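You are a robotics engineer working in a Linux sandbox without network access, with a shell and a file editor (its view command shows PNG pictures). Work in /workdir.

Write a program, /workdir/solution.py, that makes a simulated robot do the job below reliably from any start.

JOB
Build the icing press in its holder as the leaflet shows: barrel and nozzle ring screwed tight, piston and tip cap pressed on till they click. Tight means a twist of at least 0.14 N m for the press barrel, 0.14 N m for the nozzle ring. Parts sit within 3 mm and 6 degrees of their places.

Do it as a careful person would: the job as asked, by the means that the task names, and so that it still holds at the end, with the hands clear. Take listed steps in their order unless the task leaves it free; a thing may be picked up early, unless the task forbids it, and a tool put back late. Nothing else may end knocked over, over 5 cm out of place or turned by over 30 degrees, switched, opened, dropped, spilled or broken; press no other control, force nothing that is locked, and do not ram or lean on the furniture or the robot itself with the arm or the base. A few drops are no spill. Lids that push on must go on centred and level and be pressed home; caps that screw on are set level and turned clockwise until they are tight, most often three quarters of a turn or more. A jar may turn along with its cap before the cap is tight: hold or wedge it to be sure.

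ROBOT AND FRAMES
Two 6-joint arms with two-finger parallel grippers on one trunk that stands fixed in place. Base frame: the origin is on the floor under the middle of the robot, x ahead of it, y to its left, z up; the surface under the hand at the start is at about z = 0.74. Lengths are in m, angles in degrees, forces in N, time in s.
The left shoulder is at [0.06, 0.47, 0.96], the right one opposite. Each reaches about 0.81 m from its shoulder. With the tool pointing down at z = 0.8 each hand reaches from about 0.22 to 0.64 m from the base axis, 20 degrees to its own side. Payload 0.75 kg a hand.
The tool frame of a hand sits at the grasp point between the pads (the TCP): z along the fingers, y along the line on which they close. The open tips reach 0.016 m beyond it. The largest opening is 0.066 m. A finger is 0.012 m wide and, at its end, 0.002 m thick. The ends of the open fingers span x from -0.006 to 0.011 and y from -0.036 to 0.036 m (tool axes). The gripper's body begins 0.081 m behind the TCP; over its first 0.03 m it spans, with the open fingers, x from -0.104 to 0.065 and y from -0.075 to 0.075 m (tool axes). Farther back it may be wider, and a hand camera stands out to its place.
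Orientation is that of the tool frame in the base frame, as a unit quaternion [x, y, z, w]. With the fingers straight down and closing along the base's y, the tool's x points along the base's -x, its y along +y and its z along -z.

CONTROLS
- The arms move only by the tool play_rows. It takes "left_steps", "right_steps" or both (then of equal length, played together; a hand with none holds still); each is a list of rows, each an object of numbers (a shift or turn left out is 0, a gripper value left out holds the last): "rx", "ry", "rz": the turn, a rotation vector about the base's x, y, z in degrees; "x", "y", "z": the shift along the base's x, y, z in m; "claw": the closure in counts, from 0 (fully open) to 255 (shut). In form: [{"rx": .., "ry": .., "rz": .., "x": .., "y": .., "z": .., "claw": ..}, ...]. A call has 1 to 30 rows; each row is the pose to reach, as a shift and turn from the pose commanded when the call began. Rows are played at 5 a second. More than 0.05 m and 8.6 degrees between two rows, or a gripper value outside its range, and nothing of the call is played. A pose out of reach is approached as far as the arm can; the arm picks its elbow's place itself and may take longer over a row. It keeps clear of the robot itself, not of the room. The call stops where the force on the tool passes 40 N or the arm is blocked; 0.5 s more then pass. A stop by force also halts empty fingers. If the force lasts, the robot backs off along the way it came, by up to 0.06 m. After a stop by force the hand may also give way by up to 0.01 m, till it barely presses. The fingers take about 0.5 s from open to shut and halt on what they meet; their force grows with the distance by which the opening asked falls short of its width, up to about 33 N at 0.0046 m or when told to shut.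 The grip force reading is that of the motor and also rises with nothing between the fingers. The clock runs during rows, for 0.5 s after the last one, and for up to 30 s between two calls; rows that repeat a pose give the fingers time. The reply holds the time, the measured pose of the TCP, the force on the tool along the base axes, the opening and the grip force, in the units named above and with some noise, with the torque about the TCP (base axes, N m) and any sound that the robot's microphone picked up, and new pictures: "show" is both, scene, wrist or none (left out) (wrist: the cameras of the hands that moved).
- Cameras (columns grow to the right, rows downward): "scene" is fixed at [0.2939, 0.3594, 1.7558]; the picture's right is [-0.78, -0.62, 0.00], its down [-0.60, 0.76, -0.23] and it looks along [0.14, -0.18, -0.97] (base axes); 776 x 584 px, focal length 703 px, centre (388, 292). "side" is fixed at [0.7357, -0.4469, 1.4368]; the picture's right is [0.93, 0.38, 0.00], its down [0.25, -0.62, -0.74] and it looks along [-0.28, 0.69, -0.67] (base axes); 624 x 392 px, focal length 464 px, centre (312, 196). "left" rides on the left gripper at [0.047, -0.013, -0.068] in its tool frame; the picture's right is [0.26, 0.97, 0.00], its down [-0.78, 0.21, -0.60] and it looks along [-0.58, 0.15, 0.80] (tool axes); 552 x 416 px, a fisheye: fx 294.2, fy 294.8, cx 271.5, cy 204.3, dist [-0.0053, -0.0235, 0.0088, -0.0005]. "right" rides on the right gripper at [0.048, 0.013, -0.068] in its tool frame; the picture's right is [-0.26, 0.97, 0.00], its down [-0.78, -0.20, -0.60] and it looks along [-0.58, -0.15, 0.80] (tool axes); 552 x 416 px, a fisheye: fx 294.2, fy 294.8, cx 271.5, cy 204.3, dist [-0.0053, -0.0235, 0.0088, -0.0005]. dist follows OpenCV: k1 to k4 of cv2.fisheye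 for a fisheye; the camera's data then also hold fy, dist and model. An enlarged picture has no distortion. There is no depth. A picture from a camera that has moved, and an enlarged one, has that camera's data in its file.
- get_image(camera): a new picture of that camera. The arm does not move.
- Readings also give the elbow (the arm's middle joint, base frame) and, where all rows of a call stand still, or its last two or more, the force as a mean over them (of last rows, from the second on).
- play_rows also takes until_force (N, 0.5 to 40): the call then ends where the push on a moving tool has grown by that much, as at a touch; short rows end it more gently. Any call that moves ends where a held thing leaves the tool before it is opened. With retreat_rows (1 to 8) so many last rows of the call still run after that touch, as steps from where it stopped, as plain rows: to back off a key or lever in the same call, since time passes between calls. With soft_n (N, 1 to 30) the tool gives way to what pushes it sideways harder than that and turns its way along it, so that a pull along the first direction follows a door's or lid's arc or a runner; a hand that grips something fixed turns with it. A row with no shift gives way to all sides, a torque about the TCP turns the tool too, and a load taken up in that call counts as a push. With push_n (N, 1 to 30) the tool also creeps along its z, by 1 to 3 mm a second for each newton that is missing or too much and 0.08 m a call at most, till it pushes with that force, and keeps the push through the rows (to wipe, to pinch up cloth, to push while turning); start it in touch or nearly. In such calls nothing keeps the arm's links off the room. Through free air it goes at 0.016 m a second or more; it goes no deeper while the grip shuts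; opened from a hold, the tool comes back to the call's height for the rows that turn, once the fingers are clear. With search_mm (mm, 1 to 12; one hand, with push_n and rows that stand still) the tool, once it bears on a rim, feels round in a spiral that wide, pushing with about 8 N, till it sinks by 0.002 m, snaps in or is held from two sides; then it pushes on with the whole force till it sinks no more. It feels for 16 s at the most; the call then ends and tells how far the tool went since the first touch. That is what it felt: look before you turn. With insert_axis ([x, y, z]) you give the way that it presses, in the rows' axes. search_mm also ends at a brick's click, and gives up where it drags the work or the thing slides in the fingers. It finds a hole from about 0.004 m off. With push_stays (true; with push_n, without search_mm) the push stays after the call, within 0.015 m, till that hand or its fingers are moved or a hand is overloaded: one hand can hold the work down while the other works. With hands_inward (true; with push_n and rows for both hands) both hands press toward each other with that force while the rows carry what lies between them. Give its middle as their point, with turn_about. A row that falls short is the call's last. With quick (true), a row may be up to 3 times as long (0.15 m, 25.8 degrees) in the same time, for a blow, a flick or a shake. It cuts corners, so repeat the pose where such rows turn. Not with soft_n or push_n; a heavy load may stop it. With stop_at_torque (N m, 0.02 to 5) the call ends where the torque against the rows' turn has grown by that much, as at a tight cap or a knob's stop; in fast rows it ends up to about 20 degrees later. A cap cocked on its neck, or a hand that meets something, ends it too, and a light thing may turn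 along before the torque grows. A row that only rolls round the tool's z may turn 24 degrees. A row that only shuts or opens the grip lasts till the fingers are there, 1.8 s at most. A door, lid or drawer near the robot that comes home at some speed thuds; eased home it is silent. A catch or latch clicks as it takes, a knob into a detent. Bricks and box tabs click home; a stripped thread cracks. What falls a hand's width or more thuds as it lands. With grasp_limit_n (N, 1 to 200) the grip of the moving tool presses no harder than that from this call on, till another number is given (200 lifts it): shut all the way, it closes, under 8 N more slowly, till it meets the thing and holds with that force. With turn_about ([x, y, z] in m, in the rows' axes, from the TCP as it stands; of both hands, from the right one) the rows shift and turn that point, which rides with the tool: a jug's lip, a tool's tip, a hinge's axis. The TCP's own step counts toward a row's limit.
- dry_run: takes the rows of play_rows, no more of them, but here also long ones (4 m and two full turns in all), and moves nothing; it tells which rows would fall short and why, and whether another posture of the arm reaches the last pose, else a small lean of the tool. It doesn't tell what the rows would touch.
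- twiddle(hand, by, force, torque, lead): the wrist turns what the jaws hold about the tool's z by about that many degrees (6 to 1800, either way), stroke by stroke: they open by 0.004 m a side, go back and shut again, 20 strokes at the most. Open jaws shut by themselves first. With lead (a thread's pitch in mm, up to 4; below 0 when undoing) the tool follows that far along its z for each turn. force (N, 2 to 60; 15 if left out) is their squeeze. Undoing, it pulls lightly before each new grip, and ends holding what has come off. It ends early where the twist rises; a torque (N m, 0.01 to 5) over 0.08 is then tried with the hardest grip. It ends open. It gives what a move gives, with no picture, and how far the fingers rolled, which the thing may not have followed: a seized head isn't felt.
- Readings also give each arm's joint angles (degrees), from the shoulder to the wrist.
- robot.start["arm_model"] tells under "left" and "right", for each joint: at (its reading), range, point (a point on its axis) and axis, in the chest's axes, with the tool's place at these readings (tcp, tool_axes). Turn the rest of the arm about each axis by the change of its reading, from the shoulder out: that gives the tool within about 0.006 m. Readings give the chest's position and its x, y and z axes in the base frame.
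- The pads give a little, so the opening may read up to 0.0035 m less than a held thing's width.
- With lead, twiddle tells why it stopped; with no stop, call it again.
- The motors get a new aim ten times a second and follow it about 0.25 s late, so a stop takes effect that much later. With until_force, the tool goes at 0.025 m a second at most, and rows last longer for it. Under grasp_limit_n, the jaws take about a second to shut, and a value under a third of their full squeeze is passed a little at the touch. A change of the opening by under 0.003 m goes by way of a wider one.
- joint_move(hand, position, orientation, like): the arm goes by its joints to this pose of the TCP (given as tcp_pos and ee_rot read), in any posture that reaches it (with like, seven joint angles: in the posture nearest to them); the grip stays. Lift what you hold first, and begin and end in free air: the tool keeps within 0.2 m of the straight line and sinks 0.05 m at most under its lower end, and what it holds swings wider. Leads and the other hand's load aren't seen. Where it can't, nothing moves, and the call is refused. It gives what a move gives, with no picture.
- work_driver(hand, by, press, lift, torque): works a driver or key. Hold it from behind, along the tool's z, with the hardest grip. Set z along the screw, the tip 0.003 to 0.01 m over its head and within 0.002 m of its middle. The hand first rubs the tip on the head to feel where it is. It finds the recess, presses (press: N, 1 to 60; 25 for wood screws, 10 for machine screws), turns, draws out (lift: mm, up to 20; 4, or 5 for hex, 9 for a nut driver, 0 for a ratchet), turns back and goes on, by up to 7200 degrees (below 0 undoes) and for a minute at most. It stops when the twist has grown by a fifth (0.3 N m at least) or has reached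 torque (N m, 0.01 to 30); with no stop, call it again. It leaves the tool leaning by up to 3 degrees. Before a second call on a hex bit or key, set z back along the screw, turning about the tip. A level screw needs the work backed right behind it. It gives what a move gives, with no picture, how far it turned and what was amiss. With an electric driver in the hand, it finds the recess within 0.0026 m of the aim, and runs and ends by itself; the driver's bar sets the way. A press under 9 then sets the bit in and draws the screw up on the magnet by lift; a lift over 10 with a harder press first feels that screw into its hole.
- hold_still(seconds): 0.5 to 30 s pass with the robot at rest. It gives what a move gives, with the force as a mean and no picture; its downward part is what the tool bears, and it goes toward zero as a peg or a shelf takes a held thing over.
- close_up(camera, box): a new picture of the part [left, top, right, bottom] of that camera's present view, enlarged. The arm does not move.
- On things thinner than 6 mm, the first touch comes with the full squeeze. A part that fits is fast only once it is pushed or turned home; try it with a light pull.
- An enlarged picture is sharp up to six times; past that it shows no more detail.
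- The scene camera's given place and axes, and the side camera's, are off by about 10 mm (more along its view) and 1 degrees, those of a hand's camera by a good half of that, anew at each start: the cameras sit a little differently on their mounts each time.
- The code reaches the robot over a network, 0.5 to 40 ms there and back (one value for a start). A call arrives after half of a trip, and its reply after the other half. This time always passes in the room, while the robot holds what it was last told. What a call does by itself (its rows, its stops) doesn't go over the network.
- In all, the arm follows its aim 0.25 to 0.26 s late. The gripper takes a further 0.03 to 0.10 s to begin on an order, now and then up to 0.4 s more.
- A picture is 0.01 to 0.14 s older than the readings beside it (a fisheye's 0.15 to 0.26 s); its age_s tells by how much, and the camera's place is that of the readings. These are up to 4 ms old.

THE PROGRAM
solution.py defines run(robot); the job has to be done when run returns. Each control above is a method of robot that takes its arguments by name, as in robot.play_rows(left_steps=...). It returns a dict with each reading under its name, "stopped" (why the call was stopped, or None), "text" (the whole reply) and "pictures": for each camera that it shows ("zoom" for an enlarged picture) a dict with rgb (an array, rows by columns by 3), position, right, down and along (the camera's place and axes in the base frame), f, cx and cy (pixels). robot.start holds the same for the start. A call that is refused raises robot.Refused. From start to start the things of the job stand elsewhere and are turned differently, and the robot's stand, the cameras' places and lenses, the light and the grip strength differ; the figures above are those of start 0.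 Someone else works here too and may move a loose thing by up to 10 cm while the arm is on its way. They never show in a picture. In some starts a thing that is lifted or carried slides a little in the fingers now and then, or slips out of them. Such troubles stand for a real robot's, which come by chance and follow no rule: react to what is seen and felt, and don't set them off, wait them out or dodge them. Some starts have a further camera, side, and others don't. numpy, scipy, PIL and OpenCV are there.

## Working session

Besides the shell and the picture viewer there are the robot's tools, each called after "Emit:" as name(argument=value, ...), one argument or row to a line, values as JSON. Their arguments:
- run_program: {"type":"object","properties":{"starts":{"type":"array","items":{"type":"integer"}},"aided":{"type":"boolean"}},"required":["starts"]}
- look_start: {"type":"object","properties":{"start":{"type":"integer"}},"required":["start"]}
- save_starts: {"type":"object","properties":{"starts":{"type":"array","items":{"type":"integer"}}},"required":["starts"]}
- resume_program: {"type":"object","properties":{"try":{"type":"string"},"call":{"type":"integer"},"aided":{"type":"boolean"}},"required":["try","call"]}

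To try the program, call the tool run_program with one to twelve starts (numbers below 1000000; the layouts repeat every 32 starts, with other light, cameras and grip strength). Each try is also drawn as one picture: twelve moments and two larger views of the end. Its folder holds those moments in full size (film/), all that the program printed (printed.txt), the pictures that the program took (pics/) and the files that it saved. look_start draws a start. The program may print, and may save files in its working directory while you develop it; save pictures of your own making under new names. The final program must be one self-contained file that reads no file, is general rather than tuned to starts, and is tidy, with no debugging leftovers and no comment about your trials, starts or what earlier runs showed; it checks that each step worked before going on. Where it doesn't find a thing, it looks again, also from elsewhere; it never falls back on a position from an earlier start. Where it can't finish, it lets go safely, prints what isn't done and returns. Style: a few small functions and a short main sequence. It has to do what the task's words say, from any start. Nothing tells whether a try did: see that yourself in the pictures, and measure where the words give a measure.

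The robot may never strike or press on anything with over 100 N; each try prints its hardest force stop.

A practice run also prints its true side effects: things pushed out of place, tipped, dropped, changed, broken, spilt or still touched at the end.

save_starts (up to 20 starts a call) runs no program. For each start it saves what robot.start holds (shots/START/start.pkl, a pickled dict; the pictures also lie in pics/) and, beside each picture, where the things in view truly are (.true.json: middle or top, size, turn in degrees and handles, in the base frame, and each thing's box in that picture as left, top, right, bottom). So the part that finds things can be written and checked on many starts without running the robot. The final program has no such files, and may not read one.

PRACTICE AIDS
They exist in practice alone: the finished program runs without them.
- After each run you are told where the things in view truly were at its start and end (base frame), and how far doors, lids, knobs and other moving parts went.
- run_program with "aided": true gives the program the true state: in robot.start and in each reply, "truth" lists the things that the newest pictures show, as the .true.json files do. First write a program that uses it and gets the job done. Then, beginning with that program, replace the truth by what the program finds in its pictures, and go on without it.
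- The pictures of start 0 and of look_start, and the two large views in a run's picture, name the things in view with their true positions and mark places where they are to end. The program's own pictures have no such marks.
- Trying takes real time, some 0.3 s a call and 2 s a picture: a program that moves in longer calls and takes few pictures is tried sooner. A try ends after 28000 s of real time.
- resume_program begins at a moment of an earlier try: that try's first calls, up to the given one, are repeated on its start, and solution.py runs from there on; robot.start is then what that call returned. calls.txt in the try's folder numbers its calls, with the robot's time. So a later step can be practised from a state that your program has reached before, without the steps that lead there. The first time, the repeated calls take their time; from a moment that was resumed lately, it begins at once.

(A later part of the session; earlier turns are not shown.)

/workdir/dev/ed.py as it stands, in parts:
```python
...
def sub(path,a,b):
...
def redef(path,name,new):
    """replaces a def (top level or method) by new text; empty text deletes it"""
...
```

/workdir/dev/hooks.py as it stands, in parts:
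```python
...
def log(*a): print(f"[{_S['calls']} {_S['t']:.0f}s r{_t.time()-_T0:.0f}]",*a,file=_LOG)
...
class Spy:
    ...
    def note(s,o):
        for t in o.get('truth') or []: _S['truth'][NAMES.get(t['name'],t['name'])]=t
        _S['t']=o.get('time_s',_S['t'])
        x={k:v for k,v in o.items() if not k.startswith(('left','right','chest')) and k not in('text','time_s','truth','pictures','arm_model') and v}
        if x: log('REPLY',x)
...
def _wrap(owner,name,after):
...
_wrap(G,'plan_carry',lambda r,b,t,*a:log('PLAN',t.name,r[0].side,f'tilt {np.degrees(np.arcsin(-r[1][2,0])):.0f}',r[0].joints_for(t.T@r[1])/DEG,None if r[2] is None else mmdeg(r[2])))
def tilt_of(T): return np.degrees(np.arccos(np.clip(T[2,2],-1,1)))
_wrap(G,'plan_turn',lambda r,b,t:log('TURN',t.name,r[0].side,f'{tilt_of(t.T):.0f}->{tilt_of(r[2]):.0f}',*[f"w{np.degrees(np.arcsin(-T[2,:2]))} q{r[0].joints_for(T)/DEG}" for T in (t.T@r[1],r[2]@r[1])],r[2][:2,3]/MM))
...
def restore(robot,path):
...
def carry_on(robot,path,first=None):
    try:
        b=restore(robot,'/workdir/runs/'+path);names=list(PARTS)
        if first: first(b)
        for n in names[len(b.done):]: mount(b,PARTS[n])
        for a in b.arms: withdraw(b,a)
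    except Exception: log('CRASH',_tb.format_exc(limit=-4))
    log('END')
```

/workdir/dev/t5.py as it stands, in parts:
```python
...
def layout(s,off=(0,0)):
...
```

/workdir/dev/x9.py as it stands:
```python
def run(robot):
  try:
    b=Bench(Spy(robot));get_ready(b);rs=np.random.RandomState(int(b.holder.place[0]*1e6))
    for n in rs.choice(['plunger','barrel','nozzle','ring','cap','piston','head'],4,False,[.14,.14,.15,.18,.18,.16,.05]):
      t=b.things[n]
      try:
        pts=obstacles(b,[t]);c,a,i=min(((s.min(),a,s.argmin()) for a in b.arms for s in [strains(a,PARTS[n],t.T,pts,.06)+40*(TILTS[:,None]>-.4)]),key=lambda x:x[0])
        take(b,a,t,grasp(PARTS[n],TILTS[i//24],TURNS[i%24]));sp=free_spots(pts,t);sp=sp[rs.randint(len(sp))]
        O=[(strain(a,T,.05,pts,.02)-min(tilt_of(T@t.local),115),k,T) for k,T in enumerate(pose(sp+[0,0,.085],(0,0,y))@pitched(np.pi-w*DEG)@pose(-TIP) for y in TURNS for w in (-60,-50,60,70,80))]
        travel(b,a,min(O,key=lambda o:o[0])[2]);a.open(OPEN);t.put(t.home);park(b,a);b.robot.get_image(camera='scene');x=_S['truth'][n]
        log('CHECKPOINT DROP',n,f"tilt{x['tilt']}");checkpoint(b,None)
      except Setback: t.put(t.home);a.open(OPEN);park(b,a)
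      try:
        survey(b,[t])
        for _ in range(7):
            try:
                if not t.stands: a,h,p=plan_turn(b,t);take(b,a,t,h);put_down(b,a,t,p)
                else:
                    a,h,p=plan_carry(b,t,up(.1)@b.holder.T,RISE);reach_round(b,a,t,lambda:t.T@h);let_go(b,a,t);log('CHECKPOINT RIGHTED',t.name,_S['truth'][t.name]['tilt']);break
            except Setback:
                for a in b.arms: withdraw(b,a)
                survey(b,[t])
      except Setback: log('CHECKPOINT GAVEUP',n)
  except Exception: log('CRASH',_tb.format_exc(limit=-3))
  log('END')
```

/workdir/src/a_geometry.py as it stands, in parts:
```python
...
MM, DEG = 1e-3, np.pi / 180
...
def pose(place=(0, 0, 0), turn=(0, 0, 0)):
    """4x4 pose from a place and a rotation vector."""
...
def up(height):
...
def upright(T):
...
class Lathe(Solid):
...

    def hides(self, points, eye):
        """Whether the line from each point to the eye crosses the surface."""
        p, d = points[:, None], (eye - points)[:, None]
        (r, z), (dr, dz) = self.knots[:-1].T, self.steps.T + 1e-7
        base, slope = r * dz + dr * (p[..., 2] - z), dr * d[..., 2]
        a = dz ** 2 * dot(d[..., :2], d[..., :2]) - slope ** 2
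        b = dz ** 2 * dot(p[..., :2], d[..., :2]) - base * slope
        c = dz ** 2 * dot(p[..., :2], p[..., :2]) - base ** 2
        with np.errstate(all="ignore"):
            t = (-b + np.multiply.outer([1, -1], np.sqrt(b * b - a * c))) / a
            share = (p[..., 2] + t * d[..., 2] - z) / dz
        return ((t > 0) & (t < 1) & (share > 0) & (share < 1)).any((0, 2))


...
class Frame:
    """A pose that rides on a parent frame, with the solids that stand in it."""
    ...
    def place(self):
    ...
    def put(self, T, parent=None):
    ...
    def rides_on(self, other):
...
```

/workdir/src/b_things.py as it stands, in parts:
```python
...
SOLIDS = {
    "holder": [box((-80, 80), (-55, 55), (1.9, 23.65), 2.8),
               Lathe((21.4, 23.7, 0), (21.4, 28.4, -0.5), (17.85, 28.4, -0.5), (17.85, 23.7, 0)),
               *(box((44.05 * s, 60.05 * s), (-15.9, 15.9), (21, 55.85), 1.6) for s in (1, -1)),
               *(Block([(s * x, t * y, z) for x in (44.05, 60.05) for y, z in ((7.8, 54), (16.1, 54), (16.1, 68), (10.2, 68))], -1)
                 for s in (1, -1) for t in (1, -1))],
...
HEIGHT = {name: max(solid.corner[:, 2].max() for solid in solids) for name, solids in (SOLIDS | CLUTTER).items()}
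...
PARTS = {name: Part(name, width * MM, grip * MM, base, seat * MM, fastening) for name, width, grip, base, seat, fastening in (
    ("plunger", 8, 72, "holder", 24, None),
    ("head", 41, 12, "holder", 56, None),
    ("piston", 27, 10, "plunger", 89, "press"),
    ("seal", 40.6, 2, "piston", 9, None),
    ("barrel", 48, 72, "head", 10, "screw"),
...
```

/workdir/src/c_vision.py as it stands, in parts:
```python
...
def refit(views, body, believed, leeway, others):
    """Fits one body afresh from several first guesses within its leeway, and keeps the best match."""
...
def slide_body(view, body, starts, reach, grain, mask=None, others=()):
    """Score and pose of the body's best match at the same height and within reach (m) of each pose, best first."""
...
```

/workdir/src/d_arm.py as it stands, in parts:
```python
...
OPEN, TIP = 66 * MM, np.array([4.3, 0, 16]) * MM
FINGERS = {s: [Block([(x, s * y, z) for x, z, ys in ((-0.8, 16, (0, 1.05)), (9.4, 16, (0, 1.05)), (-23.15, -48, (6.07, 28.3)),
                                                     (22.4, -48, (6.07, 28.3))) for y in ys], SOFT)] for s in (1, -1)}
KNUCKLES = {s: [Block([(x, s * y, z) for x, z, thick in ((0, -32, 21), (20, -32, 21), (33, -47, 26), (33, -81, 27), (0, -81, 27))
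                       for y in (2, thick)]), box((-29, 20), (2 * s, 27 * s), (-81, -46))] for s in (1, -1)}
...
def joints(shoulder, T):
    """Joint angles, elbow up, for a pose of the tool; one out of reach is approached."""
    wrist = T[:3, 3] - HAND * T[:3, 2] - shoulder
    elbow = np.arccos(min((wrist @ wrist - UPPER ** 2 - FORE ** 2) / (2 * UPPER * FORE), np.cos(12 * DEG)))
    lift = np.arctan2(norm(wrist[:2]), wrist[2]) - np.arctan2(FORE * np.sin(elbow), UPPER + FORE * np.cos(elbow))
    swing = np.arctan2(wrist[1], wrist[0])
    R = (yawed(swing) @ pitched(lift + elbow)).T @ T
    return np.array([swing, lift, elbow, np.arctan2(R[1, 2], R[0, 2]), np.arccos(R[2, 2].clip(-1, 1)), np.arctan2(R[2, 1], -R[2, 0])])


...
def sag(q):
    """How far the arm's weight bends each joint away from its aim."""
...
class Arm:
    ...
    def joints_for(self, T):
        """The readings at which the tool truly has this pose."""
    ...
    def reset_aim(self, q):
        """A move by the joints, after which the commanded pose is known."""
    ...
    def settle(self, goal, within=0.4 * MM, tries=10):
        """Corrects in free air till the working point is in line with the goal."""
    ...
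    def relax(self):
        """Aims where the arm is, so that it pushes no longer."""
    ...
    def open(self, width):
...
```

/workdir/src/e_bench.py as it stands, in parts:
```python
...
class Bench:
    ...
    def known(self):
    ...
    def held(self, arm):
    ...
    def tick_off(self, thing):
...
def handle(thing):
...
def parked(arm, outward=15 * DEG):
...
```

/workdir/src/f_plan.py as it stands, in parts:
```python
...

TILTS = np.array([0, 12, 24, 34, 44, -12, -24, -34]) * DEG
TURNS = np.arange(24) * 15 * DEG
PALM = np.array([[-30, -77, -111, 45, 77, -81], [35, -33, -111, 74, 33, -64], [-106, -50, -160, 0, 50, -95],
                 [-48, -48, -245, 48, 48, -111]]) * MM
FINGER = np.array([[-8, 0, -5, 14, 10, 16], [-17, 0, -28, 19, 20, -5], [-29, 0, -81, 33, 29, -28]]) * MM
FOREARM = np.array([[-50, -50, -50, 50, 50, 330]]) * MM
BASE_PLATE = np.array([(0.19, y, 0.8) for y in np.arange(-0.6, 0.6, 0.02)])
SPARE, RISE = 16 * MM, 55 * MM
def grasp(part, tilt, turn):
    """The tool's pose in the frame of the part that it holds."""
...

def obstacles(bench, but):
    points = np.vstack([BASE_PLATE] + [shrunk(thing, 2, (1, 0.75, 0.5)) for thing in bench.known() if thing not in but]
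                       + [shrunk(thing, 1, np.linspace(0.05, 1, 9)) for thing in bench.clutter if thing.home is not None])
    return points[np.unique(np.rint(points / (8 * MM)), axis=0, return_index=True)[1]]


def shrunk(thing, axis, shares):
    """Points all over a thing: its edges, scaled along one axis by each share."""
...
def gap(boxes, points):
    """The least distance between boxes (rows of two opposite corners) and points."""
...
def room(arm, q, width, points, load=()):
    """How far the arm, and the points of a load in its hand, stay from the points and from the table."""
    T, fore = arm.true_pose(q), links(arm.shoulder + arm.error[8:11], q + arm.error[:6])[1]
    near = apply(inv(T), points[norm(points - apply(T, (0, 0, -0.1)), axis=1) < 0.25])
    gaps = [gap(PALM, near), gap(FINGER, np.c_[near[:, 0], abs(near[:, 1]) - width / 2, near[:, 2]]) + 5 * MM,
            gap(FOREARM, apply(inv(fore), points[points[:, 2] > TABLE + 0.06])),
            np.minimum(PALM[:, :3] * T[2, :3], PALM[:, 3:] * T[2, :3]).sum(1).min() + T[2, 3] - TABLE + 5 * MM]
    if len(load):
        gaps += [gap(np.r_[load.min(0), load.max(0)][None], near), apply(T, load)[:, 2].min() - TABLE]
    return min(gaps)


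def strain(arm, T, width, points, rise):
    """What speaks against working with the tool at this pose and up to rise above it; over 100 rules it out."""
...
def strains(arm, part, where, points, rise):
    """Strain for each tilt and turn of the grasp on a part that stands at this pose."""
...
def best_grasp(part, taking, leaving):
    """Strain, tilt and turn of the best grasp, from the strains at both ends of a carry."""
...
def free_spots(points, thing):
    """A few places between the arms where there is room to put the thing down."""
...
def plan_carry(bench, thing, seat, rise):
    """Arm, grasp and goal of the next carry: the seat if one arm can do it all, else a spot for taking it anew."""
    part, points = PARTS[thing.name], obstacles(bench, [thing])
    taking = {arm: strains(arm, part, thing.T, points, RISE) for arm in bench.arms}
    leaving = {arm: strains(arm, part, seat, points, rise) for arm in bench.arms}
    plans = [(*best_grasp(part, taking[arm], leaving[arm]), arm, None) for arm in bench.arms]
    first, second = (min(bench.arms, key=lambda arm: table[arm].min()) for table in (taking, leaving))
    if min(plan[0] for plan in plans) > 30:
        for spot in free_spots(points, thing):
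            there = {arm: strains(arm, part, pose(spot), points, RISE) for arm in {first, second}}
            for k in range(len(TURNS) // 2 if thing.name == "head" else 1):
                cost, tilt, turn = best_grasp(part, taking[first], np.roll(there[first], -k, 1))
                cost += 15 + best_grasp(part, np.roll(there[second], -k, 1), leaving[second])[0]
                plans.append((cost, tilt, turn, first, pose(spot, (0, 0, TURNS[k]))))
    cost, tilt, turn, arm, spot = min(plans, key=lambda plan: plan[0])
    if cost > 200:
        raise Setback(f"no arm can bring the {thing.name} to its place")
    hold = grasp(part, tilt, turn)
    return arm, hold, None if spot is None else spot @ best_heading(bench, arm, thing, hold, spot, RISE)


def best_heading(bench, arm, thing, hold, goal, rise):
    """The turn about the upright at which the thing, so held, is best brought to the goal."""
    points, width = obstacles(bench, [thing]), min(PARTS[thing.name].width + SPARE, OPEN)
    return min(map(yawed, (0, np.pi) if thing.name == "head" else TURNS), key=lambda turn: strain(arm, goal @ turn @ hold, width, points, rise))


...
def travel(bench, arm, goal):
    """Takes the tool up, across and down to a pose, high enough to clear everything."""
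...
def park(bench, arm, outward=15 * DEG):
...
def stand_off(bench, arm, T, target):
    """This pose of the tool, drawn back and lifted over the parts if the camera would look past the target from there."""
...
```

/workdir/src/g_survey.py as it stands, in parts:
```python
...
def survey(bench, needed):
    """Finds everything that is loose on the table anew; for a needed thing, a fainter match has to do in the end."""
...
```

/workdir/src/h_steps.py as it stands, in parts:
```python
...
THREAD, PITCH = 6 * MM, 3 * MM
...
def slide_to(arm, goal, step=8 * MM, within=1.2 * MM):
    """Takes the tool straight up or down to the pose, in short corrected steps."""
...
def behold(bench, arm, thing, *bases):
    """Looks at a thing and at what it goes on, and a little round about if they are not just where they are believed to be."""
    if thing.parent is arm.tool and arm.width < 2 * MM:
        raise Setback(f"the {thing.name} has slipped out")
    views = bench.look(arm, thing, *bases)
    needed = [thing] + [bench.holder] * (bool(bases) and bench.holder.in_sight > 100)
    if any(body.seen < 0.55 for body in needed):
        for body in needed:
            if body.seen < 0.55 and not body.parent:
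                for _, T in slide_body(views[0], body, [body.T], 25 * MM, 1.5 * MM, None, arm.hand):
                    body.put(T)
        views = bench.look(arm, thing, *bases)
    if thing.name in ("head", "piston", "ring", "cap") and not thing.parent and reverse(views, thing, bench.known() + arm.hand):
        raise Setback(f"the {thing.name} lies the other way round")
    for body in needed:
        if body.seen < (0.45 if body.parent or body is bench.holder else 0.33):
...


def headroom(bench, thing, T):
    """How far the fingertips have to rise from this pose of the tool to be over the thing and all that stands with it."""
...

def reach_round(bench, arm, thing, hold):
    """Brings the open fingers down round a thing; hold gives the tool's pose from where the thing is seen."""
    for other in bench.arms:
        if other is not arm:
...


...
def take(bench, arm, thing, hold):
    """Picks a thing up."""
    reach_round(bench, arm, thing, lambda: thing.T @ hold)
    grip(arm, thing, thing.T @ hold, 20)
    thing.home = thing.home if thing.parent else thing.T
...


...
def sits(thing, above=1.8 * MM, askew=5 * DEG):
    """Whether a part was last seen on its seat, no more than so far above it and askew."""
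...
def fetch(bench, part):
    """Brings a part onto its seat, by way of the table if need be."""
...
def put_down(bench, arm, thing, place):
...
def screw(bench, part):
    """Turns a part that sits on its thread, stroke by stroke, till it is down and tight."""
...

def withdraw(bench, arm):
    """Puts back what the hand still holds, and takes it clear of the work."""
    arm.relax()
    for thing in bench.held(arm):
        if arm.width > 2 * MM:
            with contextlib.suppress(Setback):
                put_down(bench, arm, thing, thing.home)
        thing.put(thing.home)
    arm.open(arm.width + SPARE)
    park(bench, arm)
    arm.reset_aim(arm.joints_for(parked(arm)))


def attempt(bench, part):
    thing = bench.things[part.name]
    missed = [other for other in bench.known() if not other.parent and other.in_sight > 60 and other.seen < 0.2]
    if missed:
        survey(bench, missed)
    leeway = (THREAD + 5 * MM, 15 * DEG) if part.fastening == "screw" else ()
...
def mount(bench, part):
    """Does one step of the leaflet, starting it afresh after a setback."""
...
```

```bash
cd /workdir; python - <<'E'
import sys;sys.path.insert(0,'dev')
from ed import *
sub('a','''    def hides(self, points, eye):
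        height = points @ self.planes[:, :3].T + self.planes[:, 3]
        rate = (eye - points) @ self.planes[:, :3].T + 1e-12
        t = -height / rate
''','''    def heights(self, points):
        """How far each point lies outside each face."""
        return points @ self.planes[:, :3].T + self.planes[:, 3]

    def hides(self, points, eye):
        rate = (eye - points) @ self.planes[:, :3].T + 1e-12
        t = -self.heights(points) / rate
''')
sub('f','''FINGER = np.array([[-8, 0, -5, 14, 10, 16], [-17, 0, -28, 19, 20, -5], [-29, 0, -81, 33, 29, -28]]) * MM
''','')
sub('f','''    gaps = [gap(PALM, near), gap(FINGER, np.c_[near[:, 0], abs(near[:, 1]) - width / 2, near[:, 2]]) + 5 * MM,
''','''    beside = np.c_[near[:, 0], abs(near[:, 1]) - width / 2, near[:, 2]]
    gaps = [gap(PALM, near), *(solid.heights(beside).max(1).min(initial=1) + 4 * MM for solid in FINGERS[1] + KNUCKLES[1]),
''')
sub('f','TILTS = np.array([0, 12, 24, 34, 44, -12, -24, -34]) * DEG','TILTS = np.array([0, 12, 18, 24, 29, 34, 44, 50, -12, -18, -24, -29, -34]) * DEG')
sub('f','''def best_heading(''','''def foreseen(bench, thing):
    """The obstacles as they will be when it is this part's turn."""
    built = {"holder": bench.holder}
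    for part in itertools.takewhile(lambda part: part.name != thing.name, PARTS.values()):
        built[part.name] = Frame(up(part.seat), built[part.base], SOLIDS[part.name])
    return obstacles(bench, [thing] + [bench.things[name] for name in built], built.values())


def plan_clearing(bench, thing):
    """Arm, grasp and goal for moving a part early if the growing press would get in the way of taking it, else None."""
    part, now, later, plans = PARTS[thing.name], obstacles(bench, [thing]), foreseen(bench, thing), []

    def in_its_turn(where):
        return min(strains(arm, part, where, later, RISE).min() for arm in bench.arms)

    limit = min(in_its_turn(thing.T) - 10, 130)
    for arm, spot in itertools.product(bench.arms, map(pose, free_spots(now, thing)) if limit > 40 else ()):
        cost, tilt, turn = best_grasp(part, strains(arm, part, thing.T, now, RISE), strains(arm, part, spot, now, RISE))
        if cost < limit and in_its_turn(spot) < 25:
            plans.append((cost, arm, grasp(part, tilt, turn), spot))
    if plans:
        _, arm, hold, spot = min(plans, key=lambda plan: plan[0])
        return arm, hold, spot @ best_heading(bench, arm, thing, hold, spot, RISE)
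    return None


def best_heading(''')
sub('f','''def obstacles(bench, but):
    points = np.vstack([BASE_PLATE] + [shrunk(thing, 2, (1, 0.75, 0.5)) for thing in bench.known() if thing not in but]''','''def obstacles(bench, but, also=()):
    points = np.vstack([BASE_PLATE] + [shrunk(thing, 2, (1, 0.75, 0.5)) for thing in [*bench.known(), *also] if thing not in but]''')
E
cat > dev/t7.py <<'E'
# whole plan of each layout
from t5 import *
import t5
_bg=t5.best_grasp
def one(s):
    b=layout(s,(float(sys.argv[1])*MM,float(sys.argv[2])*MM));o=[];t0=time.time()
    def note(tag,t,a,h):
        T=t.T@h;c=strain(a,T,min(PARTS[t.name].width+SPARE,OPEN),obstacles(b,[t]),RISE)
        if c>25 or tag=='E':o.append(f"{tag}{t.name[:3]}{a.side[0]}{np.degrees(np.arcsin(-h[2,0])):.0f}:{c:.0f}")
    for i,(n,part) in enumerate(PARTS.items()):
        t=b.things[n]
        for m in list(PARTS)[i+1:]:
            x=b.things[m];p=x.home is not None and plan_clearing(b,x)
            if p: note('E',x,*p[:2]);o[-1]+=f'@{i}';x.put(p[2])
        seat=Frame(up(part.seat),b.things[part.base]);entry=max([5*MM]+[x.place[2]+HEIGHT[x.name]-seat.place[2] for x in b.known() if x.parent])
        try:
            for k in range(4*(t.home is not None)):
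                a,h,p=plan_carry(b,t,seat.T,max(entry+25*MM,RISE));note('R'*k,t,a,h)
                if p is None:
                    c=strain(a,seat.T@best_heading(b,a,t,h,seat.T,max(entry+25*MM,RISE))@h,min(part.width+SPARE,OPEN),obstacles(b,[t]),max(entry+25*MM,RISE))
                    if c>30: o.append(f'seat{n[:3]}{c:.0f}')
                    break
                t.put(p)
            else: o.append('LOOP '+n)
        except Setback: o.append('FAIL '+n)
        t.local,t.parent,t.home=up(part.seat),b.things[part.base],pose()
    return f"{s}({time.time()-t0:.0f}s): "+' '.join(o)
print(*mp.Pool(2).map(one,list(map(int,sys.argv[3:])) or range(32),1),sep=' | ')
E
time python dev/t7.py 0 0
```

```text
0(26s):  | 1(18s):  | 2(17s):  | 3(22s):  | 4(21s):  | 5(21s):  | 6(20s):  | 7(19s): rinl29:33 | 8(19s):  | 9(17s):  | 10(18s):  | 11(28s): seatnoz31 | 12(20s):  | 13(31s): Episl-29:29@0 | 14(26s):  | 15(19s):  | 16(31s):  | 17(21s): seal24:38 | 18(29s):  | 19(25s):  | 20(23s):  | 21(34s): Enozl18:25@0 | 22(19s):  | 23(28s):  | 24(17s):  | 25(26s):  | 26(22s):  | 27(22s):  | 28(28s):  | 29(21s):  | 30(26s):  | 31(16s): seal29:50
real	6m6.770s
user	12m0.013s
sys	0m0.483s
```

```bash
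cd /workdir; python - <<'E'
import sys;sys.path.insert(0,'dev')
from ed import *
sub('f','if cost > 200:','if cost > 250:')
sub('h','''                for _, T in slide_body(views[0], body, [body.T], 25 * MM, 1.5 * MM, None, arm.hand):
                    body.put(T)
''','''                for _, T in slide_body(views[0], body, [body.T], 25 * MM, 1.5 * MM, None, arm.hand):
                    refit(views, body, T, bench.leeway(body), bench.known() + arm.hand)
''')
redef('h','reach_round','''
def approach(bench, arm, thing, hold):
    """Brings the open fingers over a thing and looks at it; hold gives the tool's pose from where the thing is seen."""
    for other in bench.arms:
        if other is not arm:
            park(bench, other)
    arm.point, over = TIP, headroom(bench, thing, hold())
    arm.open(handle(thing).width + SPARE)
    travel(bench, arm, stand_off(bench, arm, up(over + 45 * MM) @ hold(), thing.place))
    behold(bench, arm, thing)
    travel(bench, arm, up(over + 18 * MM) @ hold())
    arm.settle(up(over + 15 * MM) @ hold(), 2 * MM)
    behold(bench, arm, thing)
''')
sub('h','''    reach_round(bench, arm, thing, lambda: thing.T @ hold)
''','''    approach(bench, arm, thing, lambda: thing.T @ hold)
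    slide_to(arm, up(2 * MM) @ thing.T @ hold)
''')
sub('h','''    reach_round(bench, arm, thing, hold)
''','''    approach(bench, arm, thing, hold)
    slide_to(arm, up(2 * MM) @ hold())
''')
redef('h','withdraw','''
def withdraw(bench, arm):
    """Puts back what the hand still holds, and takes it clear of the work. A part lost over the press may have fallen onto it."""
    arm.relax()
    for thing in bench.held(arm):
        if arm.width > 2 * MM:
            with contextlib.suppress(Setback):
                put_down(bench, arm, thing, thing.home)
        base = bench.things[PARTS[thing.name].base]
        if norm((thing.place - base.place)[:2]) < 25 * MM and base.rides_on(bench.holder):
            thing.put(base.T @ up(PARTS[thing.name].seat + 2 * MM), base)
            thing.seen = 1
        else:
            thing.put(thing.home)
    arm.open(arm.width + SPARE)
    park(bench, arm)
    arm.reset_aim(arm.joints_for(parked(arm)))
''')
redef('h','attempt','''
def inspect(bench, thing):
    """Looks from close by at a part that was left on the press."""
    part, points = PARTS[thing.name], obstacles(bench, [thing])
    arm, hold = min(((arm, grasp(part, tilt, turn)) for arm in bench.arms for tilt in TILTS for turn in TURNS),
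                    key=lambda choice: strain(choice[0], upright(thing.T) @ choice[1], part.width + SPARE, points, RISE))
    goal = upright(thing.T) @ hold
    approach(bench, arm, thing, lambda: goal)


def make_room(bench, thing):
    """Finds loose things anew that were missed in passing, and moves later parts that the growing press would shut in."""
    missed = [other for other in bench.known() if not other.parent and other.in_sight > 60 and other.seen < 0.2]
    if missed:
        survey(bench, missed)
    for other in bench.known():
        if not other.parent and other not in (thing, bench.holder) and other.stands and (plan := plan_clearing(bench, other)):
            arm, hold, place = plan
            take(bench, arm, other, hold)
            put_down(bench, arm, other, place)


def attempt(bench, part):
    thing = bench.things[part.name]
    if thing.parent:
        inspect(bench, thing)
    make_room(bench, thing)
    leeway = (THREAD + 5 * MM, 15 * DEG) if part.fastening == "screw" else ()
    if part.fastening == "press" or not sits(thing, *leeway):
        fetch(bench, part)
    if part.fastening == "screw" and sits(thing, *leeway):
        screw(bench, part)
    elif not part.fastening and sits(thing):
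        bench.tick_off(thing)
''')
sub('dev/x9.py','reach_round','approach')
sub('dev/hooks.py',"def tilt_of(T)","_wrap(G,'plan_clearing',lambda r,b,t:r and log('CHECKPOINT CLEAR',t.name,r[0].side,f'tilt {np.degrees(np.arcsin(-r[1][2,0])):.0f}',r[2][:2,3]/MM))\ndef tilt_of(T)")
sub('dev/hooks.py',"'pictures','arm_model')","'pictures','arm_model','stops so far')")
E
cat dev/x8.py; ls runs/034_start78/ck | sort -n | tr '\n' ' ' | cut -c1-300; W=200 ./lg 034_start31 904 200 | grep -c stroke;  grep -h STROKES runs/034*/log.txt | cut -d']' -f2- | tr '\n' ';'
```

```text
def run(robot):
  try:
    CK=['030_start4/ck/349','030_start6/ck/341','030_start7/ck/343','030_start11/ck/334','030_start12/ck/352','030_start15/ck/326','031_start49/ck/680','029_start29/ck/780']
    def when(c):
        d,n=c.split('/ck/');L=open(f'/workdir/runs/{d}/log.txt').read();return float(L.split(f'[{n} ')[1].split('s')[0])
    def off(c):
        st=_pk.load(open(f'/workdir/runs/{c}.pkl','rb'));return min(norm(np.delete(robot.start[f"{s}_joint angles"],2)*SENSE[s]*DEG+CRANK-a['q']) for s,a in zip(('left','right'),st['arms']))/DEG+abs(when(c)-robot.start['time_s'])/10
    c=min(CK,key=off);b=restore(robot,f'/workdir/runs/{c}.pkl');log('FROM',c)
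    for t in b.things.values():
        if not t.parent: t.put(t.home)
    for a in b.arms: withdraw(b,a)
    b.robot.get_image(camera='scene')
    upset=[t for t in b.things.values() if t.name in PARTS and t.name!='seal' and _S['truth'][t.name]['tilt']>20]
    survey(b,upset)
    for t in upset:
        for _ in range(8):
            try:
                if not t.stands: a,h,p=plan_turn(b,t);take(b,a,t,h);put_down(b,a,t,p)
                else:
                    a,h,p=plan_carry(b,t,up(.1)@b.holder.T,RISE);reach_round(b,a,t,lambda:t.T@h);let_go(b,a,t);log('CHECKPOINT righted',t.name,_S['truth'][t.name]['tilt']);break
            except Setback:
                for a in b.arms: withdraw(b,a)
                survey(b,[t])
  except Exception: log('CRASH',_tb.format_exc(limit=-3))
  log('END')
start.pkl 21.pkl 25.pkl 32.pkl 39.pkl 43.pkl 50.pkl 57.pkl 62.pkl 79.pkl 84.pkl 92.pkl 112.pkl 123.pkl 129.pkl 135.pkl 147.pkl 153.pkl 164.pkl 195.pkl 209.pkl 214.pkl 220.pkl 235.pkl 241.pkl 245.pkl 251.pkl 280.pkl 285.pkl 291.pkl 301.pkl 306.pkl 342.pkl 347.pkl 352.pkl 360.pkl 365.pkl 370.pkl 397.p
7
 STROKES barrel left [0.0 105.0 300.0]; STROKES ring left [0.0 105.0 300.0]; STROKES barrel left [24.0 15.0 120.0]; STROKES ring left [24.0 15.0 105.0]; STROKES barrel left [0.0 105.0 300.0]; STROKES ring left [0.0 105.0 300.0]; STROKES barrel left [0.0 120.0 315.0]; STROKES barrel left [12.0 15.0 135.0]; STROKES ring left [24.0 15.0 135.0]; STROKES barrel left [0.0 105.0 300.0]; STROKES ring left [0.0 105.0 300.0]; STROKES barrel left [0.0 150.0 315.0]; STROKES ring left [0.0 150.0 315.0]; STROKES barrel left [0.0 105.0 300.0]; STROKES ring left [0.0 105.0 300.0]; STROKES barrel left [0.0 105.0 300.0]; STROKES ring left [0.0 105.0 300.0]; STROKES barrel left [0.0 105.0 300.0]; STROKES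 ring left [0.0 105.0 315.0];
```

```bash
cd /workdir; cat > dev/x10.py <<'E'
def run(robot):
  try:
    b=restore(robot,'/workdir/runs/034_start78/ck/306.pkl');a=b.arms[0];a.aim,a.meant=a.q-sag(a.q),a.q
    for a in b.arms: withdraw(b,a)
    survey(b,[b.things['seal'],b.holder]);mount(b,PARTS['seal'])
    for a in b.arms: withdraw(b,a)
  except Exception: log('CRASH',_tb.format_exc(limit=-3))
  log('END')
E
./mk dev/x10.py
```

```text
(no output)
```

Emit:
resume_program(
  try="034_start78",
  call=308,
  aided=true,
)

```text
start 78: the program ran to its end; ended at 419 s after 34 calls; force stops 0; side effects: none; picture: runs/035_start78/film.png
truly, at the start (base frame, m): press holder middle [0.375, 0.181, 0.774], turned 90.0 degrees; plunger middle [0.258, 0.291, 0.789], turned -3.0 degrees; winged press head middle [0.411, 0.024, 0.75], turned -21.0 degrees; piston seal middle [0.529, 0.297, 0.744], turned -21.0 degrees; star nozzle middle [0.554, -0.122, 0.76], turned 29.0 degrees; piston middle [0.615, 0.197, 0.75], turned 78.0 degrees; press barrel middle [0.496, 0.411, 0.793], turned 2.0 degrees; nozzle ring middle [0.417, 0.412, 0.749], turned -72.0 degrees; tip cap middle [0.495, 0.195, 0.75], turned 27.0 degrees; lid middle [0.58, 0.71, 0.828], turned -90.0 degrees
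truly, at the end (base frame, m): press holder middle [0.375, 0.181, 0.774], turned 90.0 degrees; plunger middle [0.375, 0.18, 0.813], turned 11.0 degrees; winged press head middle [0.375, 0.18, 0.806], turned 90.0 degrees; piston seal middle [0.375, 0.18, 0.866], turned 27.0 degrees; star nozzle middle [0.554, -0.122, 0.76], turned 29.0 degrees; piston middle [0.375, 0.18, 0.863], turned -26.0 degrees; press barrel middle [0.496, 0.411, 0.793], turned 2.0 degrees; nozzle ring middle [0.417, 0.412, 0.749], turned -72.0 degrees; tip cap middle [0.495, 0.195, 0.75], turned 27.0 degrees; lid middle [0.58, 0.71, 0.828], turned -90.0 degrees; biscuit tin middle [0.58, 0.71, 0.782], turned -90.0 degrees; cake tin middle [0.57, -0.31, 0.777], turned -90.0 degrees
```

```bash
cd /workdir; W=200 ./lg 035 0 40 | grep -v calib
```

```text
[0] REPLY {'stopped': 'stopped in row 1 (left hand): the held thing left the tool; the commanded pose is now the measured one', 'stopped in row 1 (left hand)': 'the held thing left the tool; the comma
[316] confirm scene biscuit tin False 0.38/80 [648 744.5] [0.58, 0.71, 0.782]
[316] confirm scene biscuit tin True 0.79/89 [596.3 702.2] [0.58, 0.71, 0.782]
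[317] confirm scene holder True 0.93/229 [384.3 174.8] [0.375, 0.181, 0.774]
[318] confirm scene barrel True 0.91/336 [508 404.1] [0.496, 0.411, 0.793]
[319] confirm scene ring True 0.87/173 [429.4 406.3] [0.417, 0.412, 0.749]
[320] confirm scene cap True 0.92/88 [503.9 187.4] [0.495, 0.195, 0.75]
[321] confirm scene nozzle True 0.80/160 [559.8 -130] [0.554, -0.122, 0.76]
[327] L1 l w55.9 seal 0.93/246 [0.2 -0.6 123 -1.2 0.3] T [0 -1] z122 tilt0 bar0.5
[332] L2 l w55.9 seal 0.86/216 [0.4 -0.8 122 -0.6 0] T [0 -1] z122 tilt0 bar0.5
[332] CHECKPOINT seal
[340] END
```

```bash
cd /workdir; ./mk; cp solution.py dev/sol_036.py
```

```text
(no output)
```

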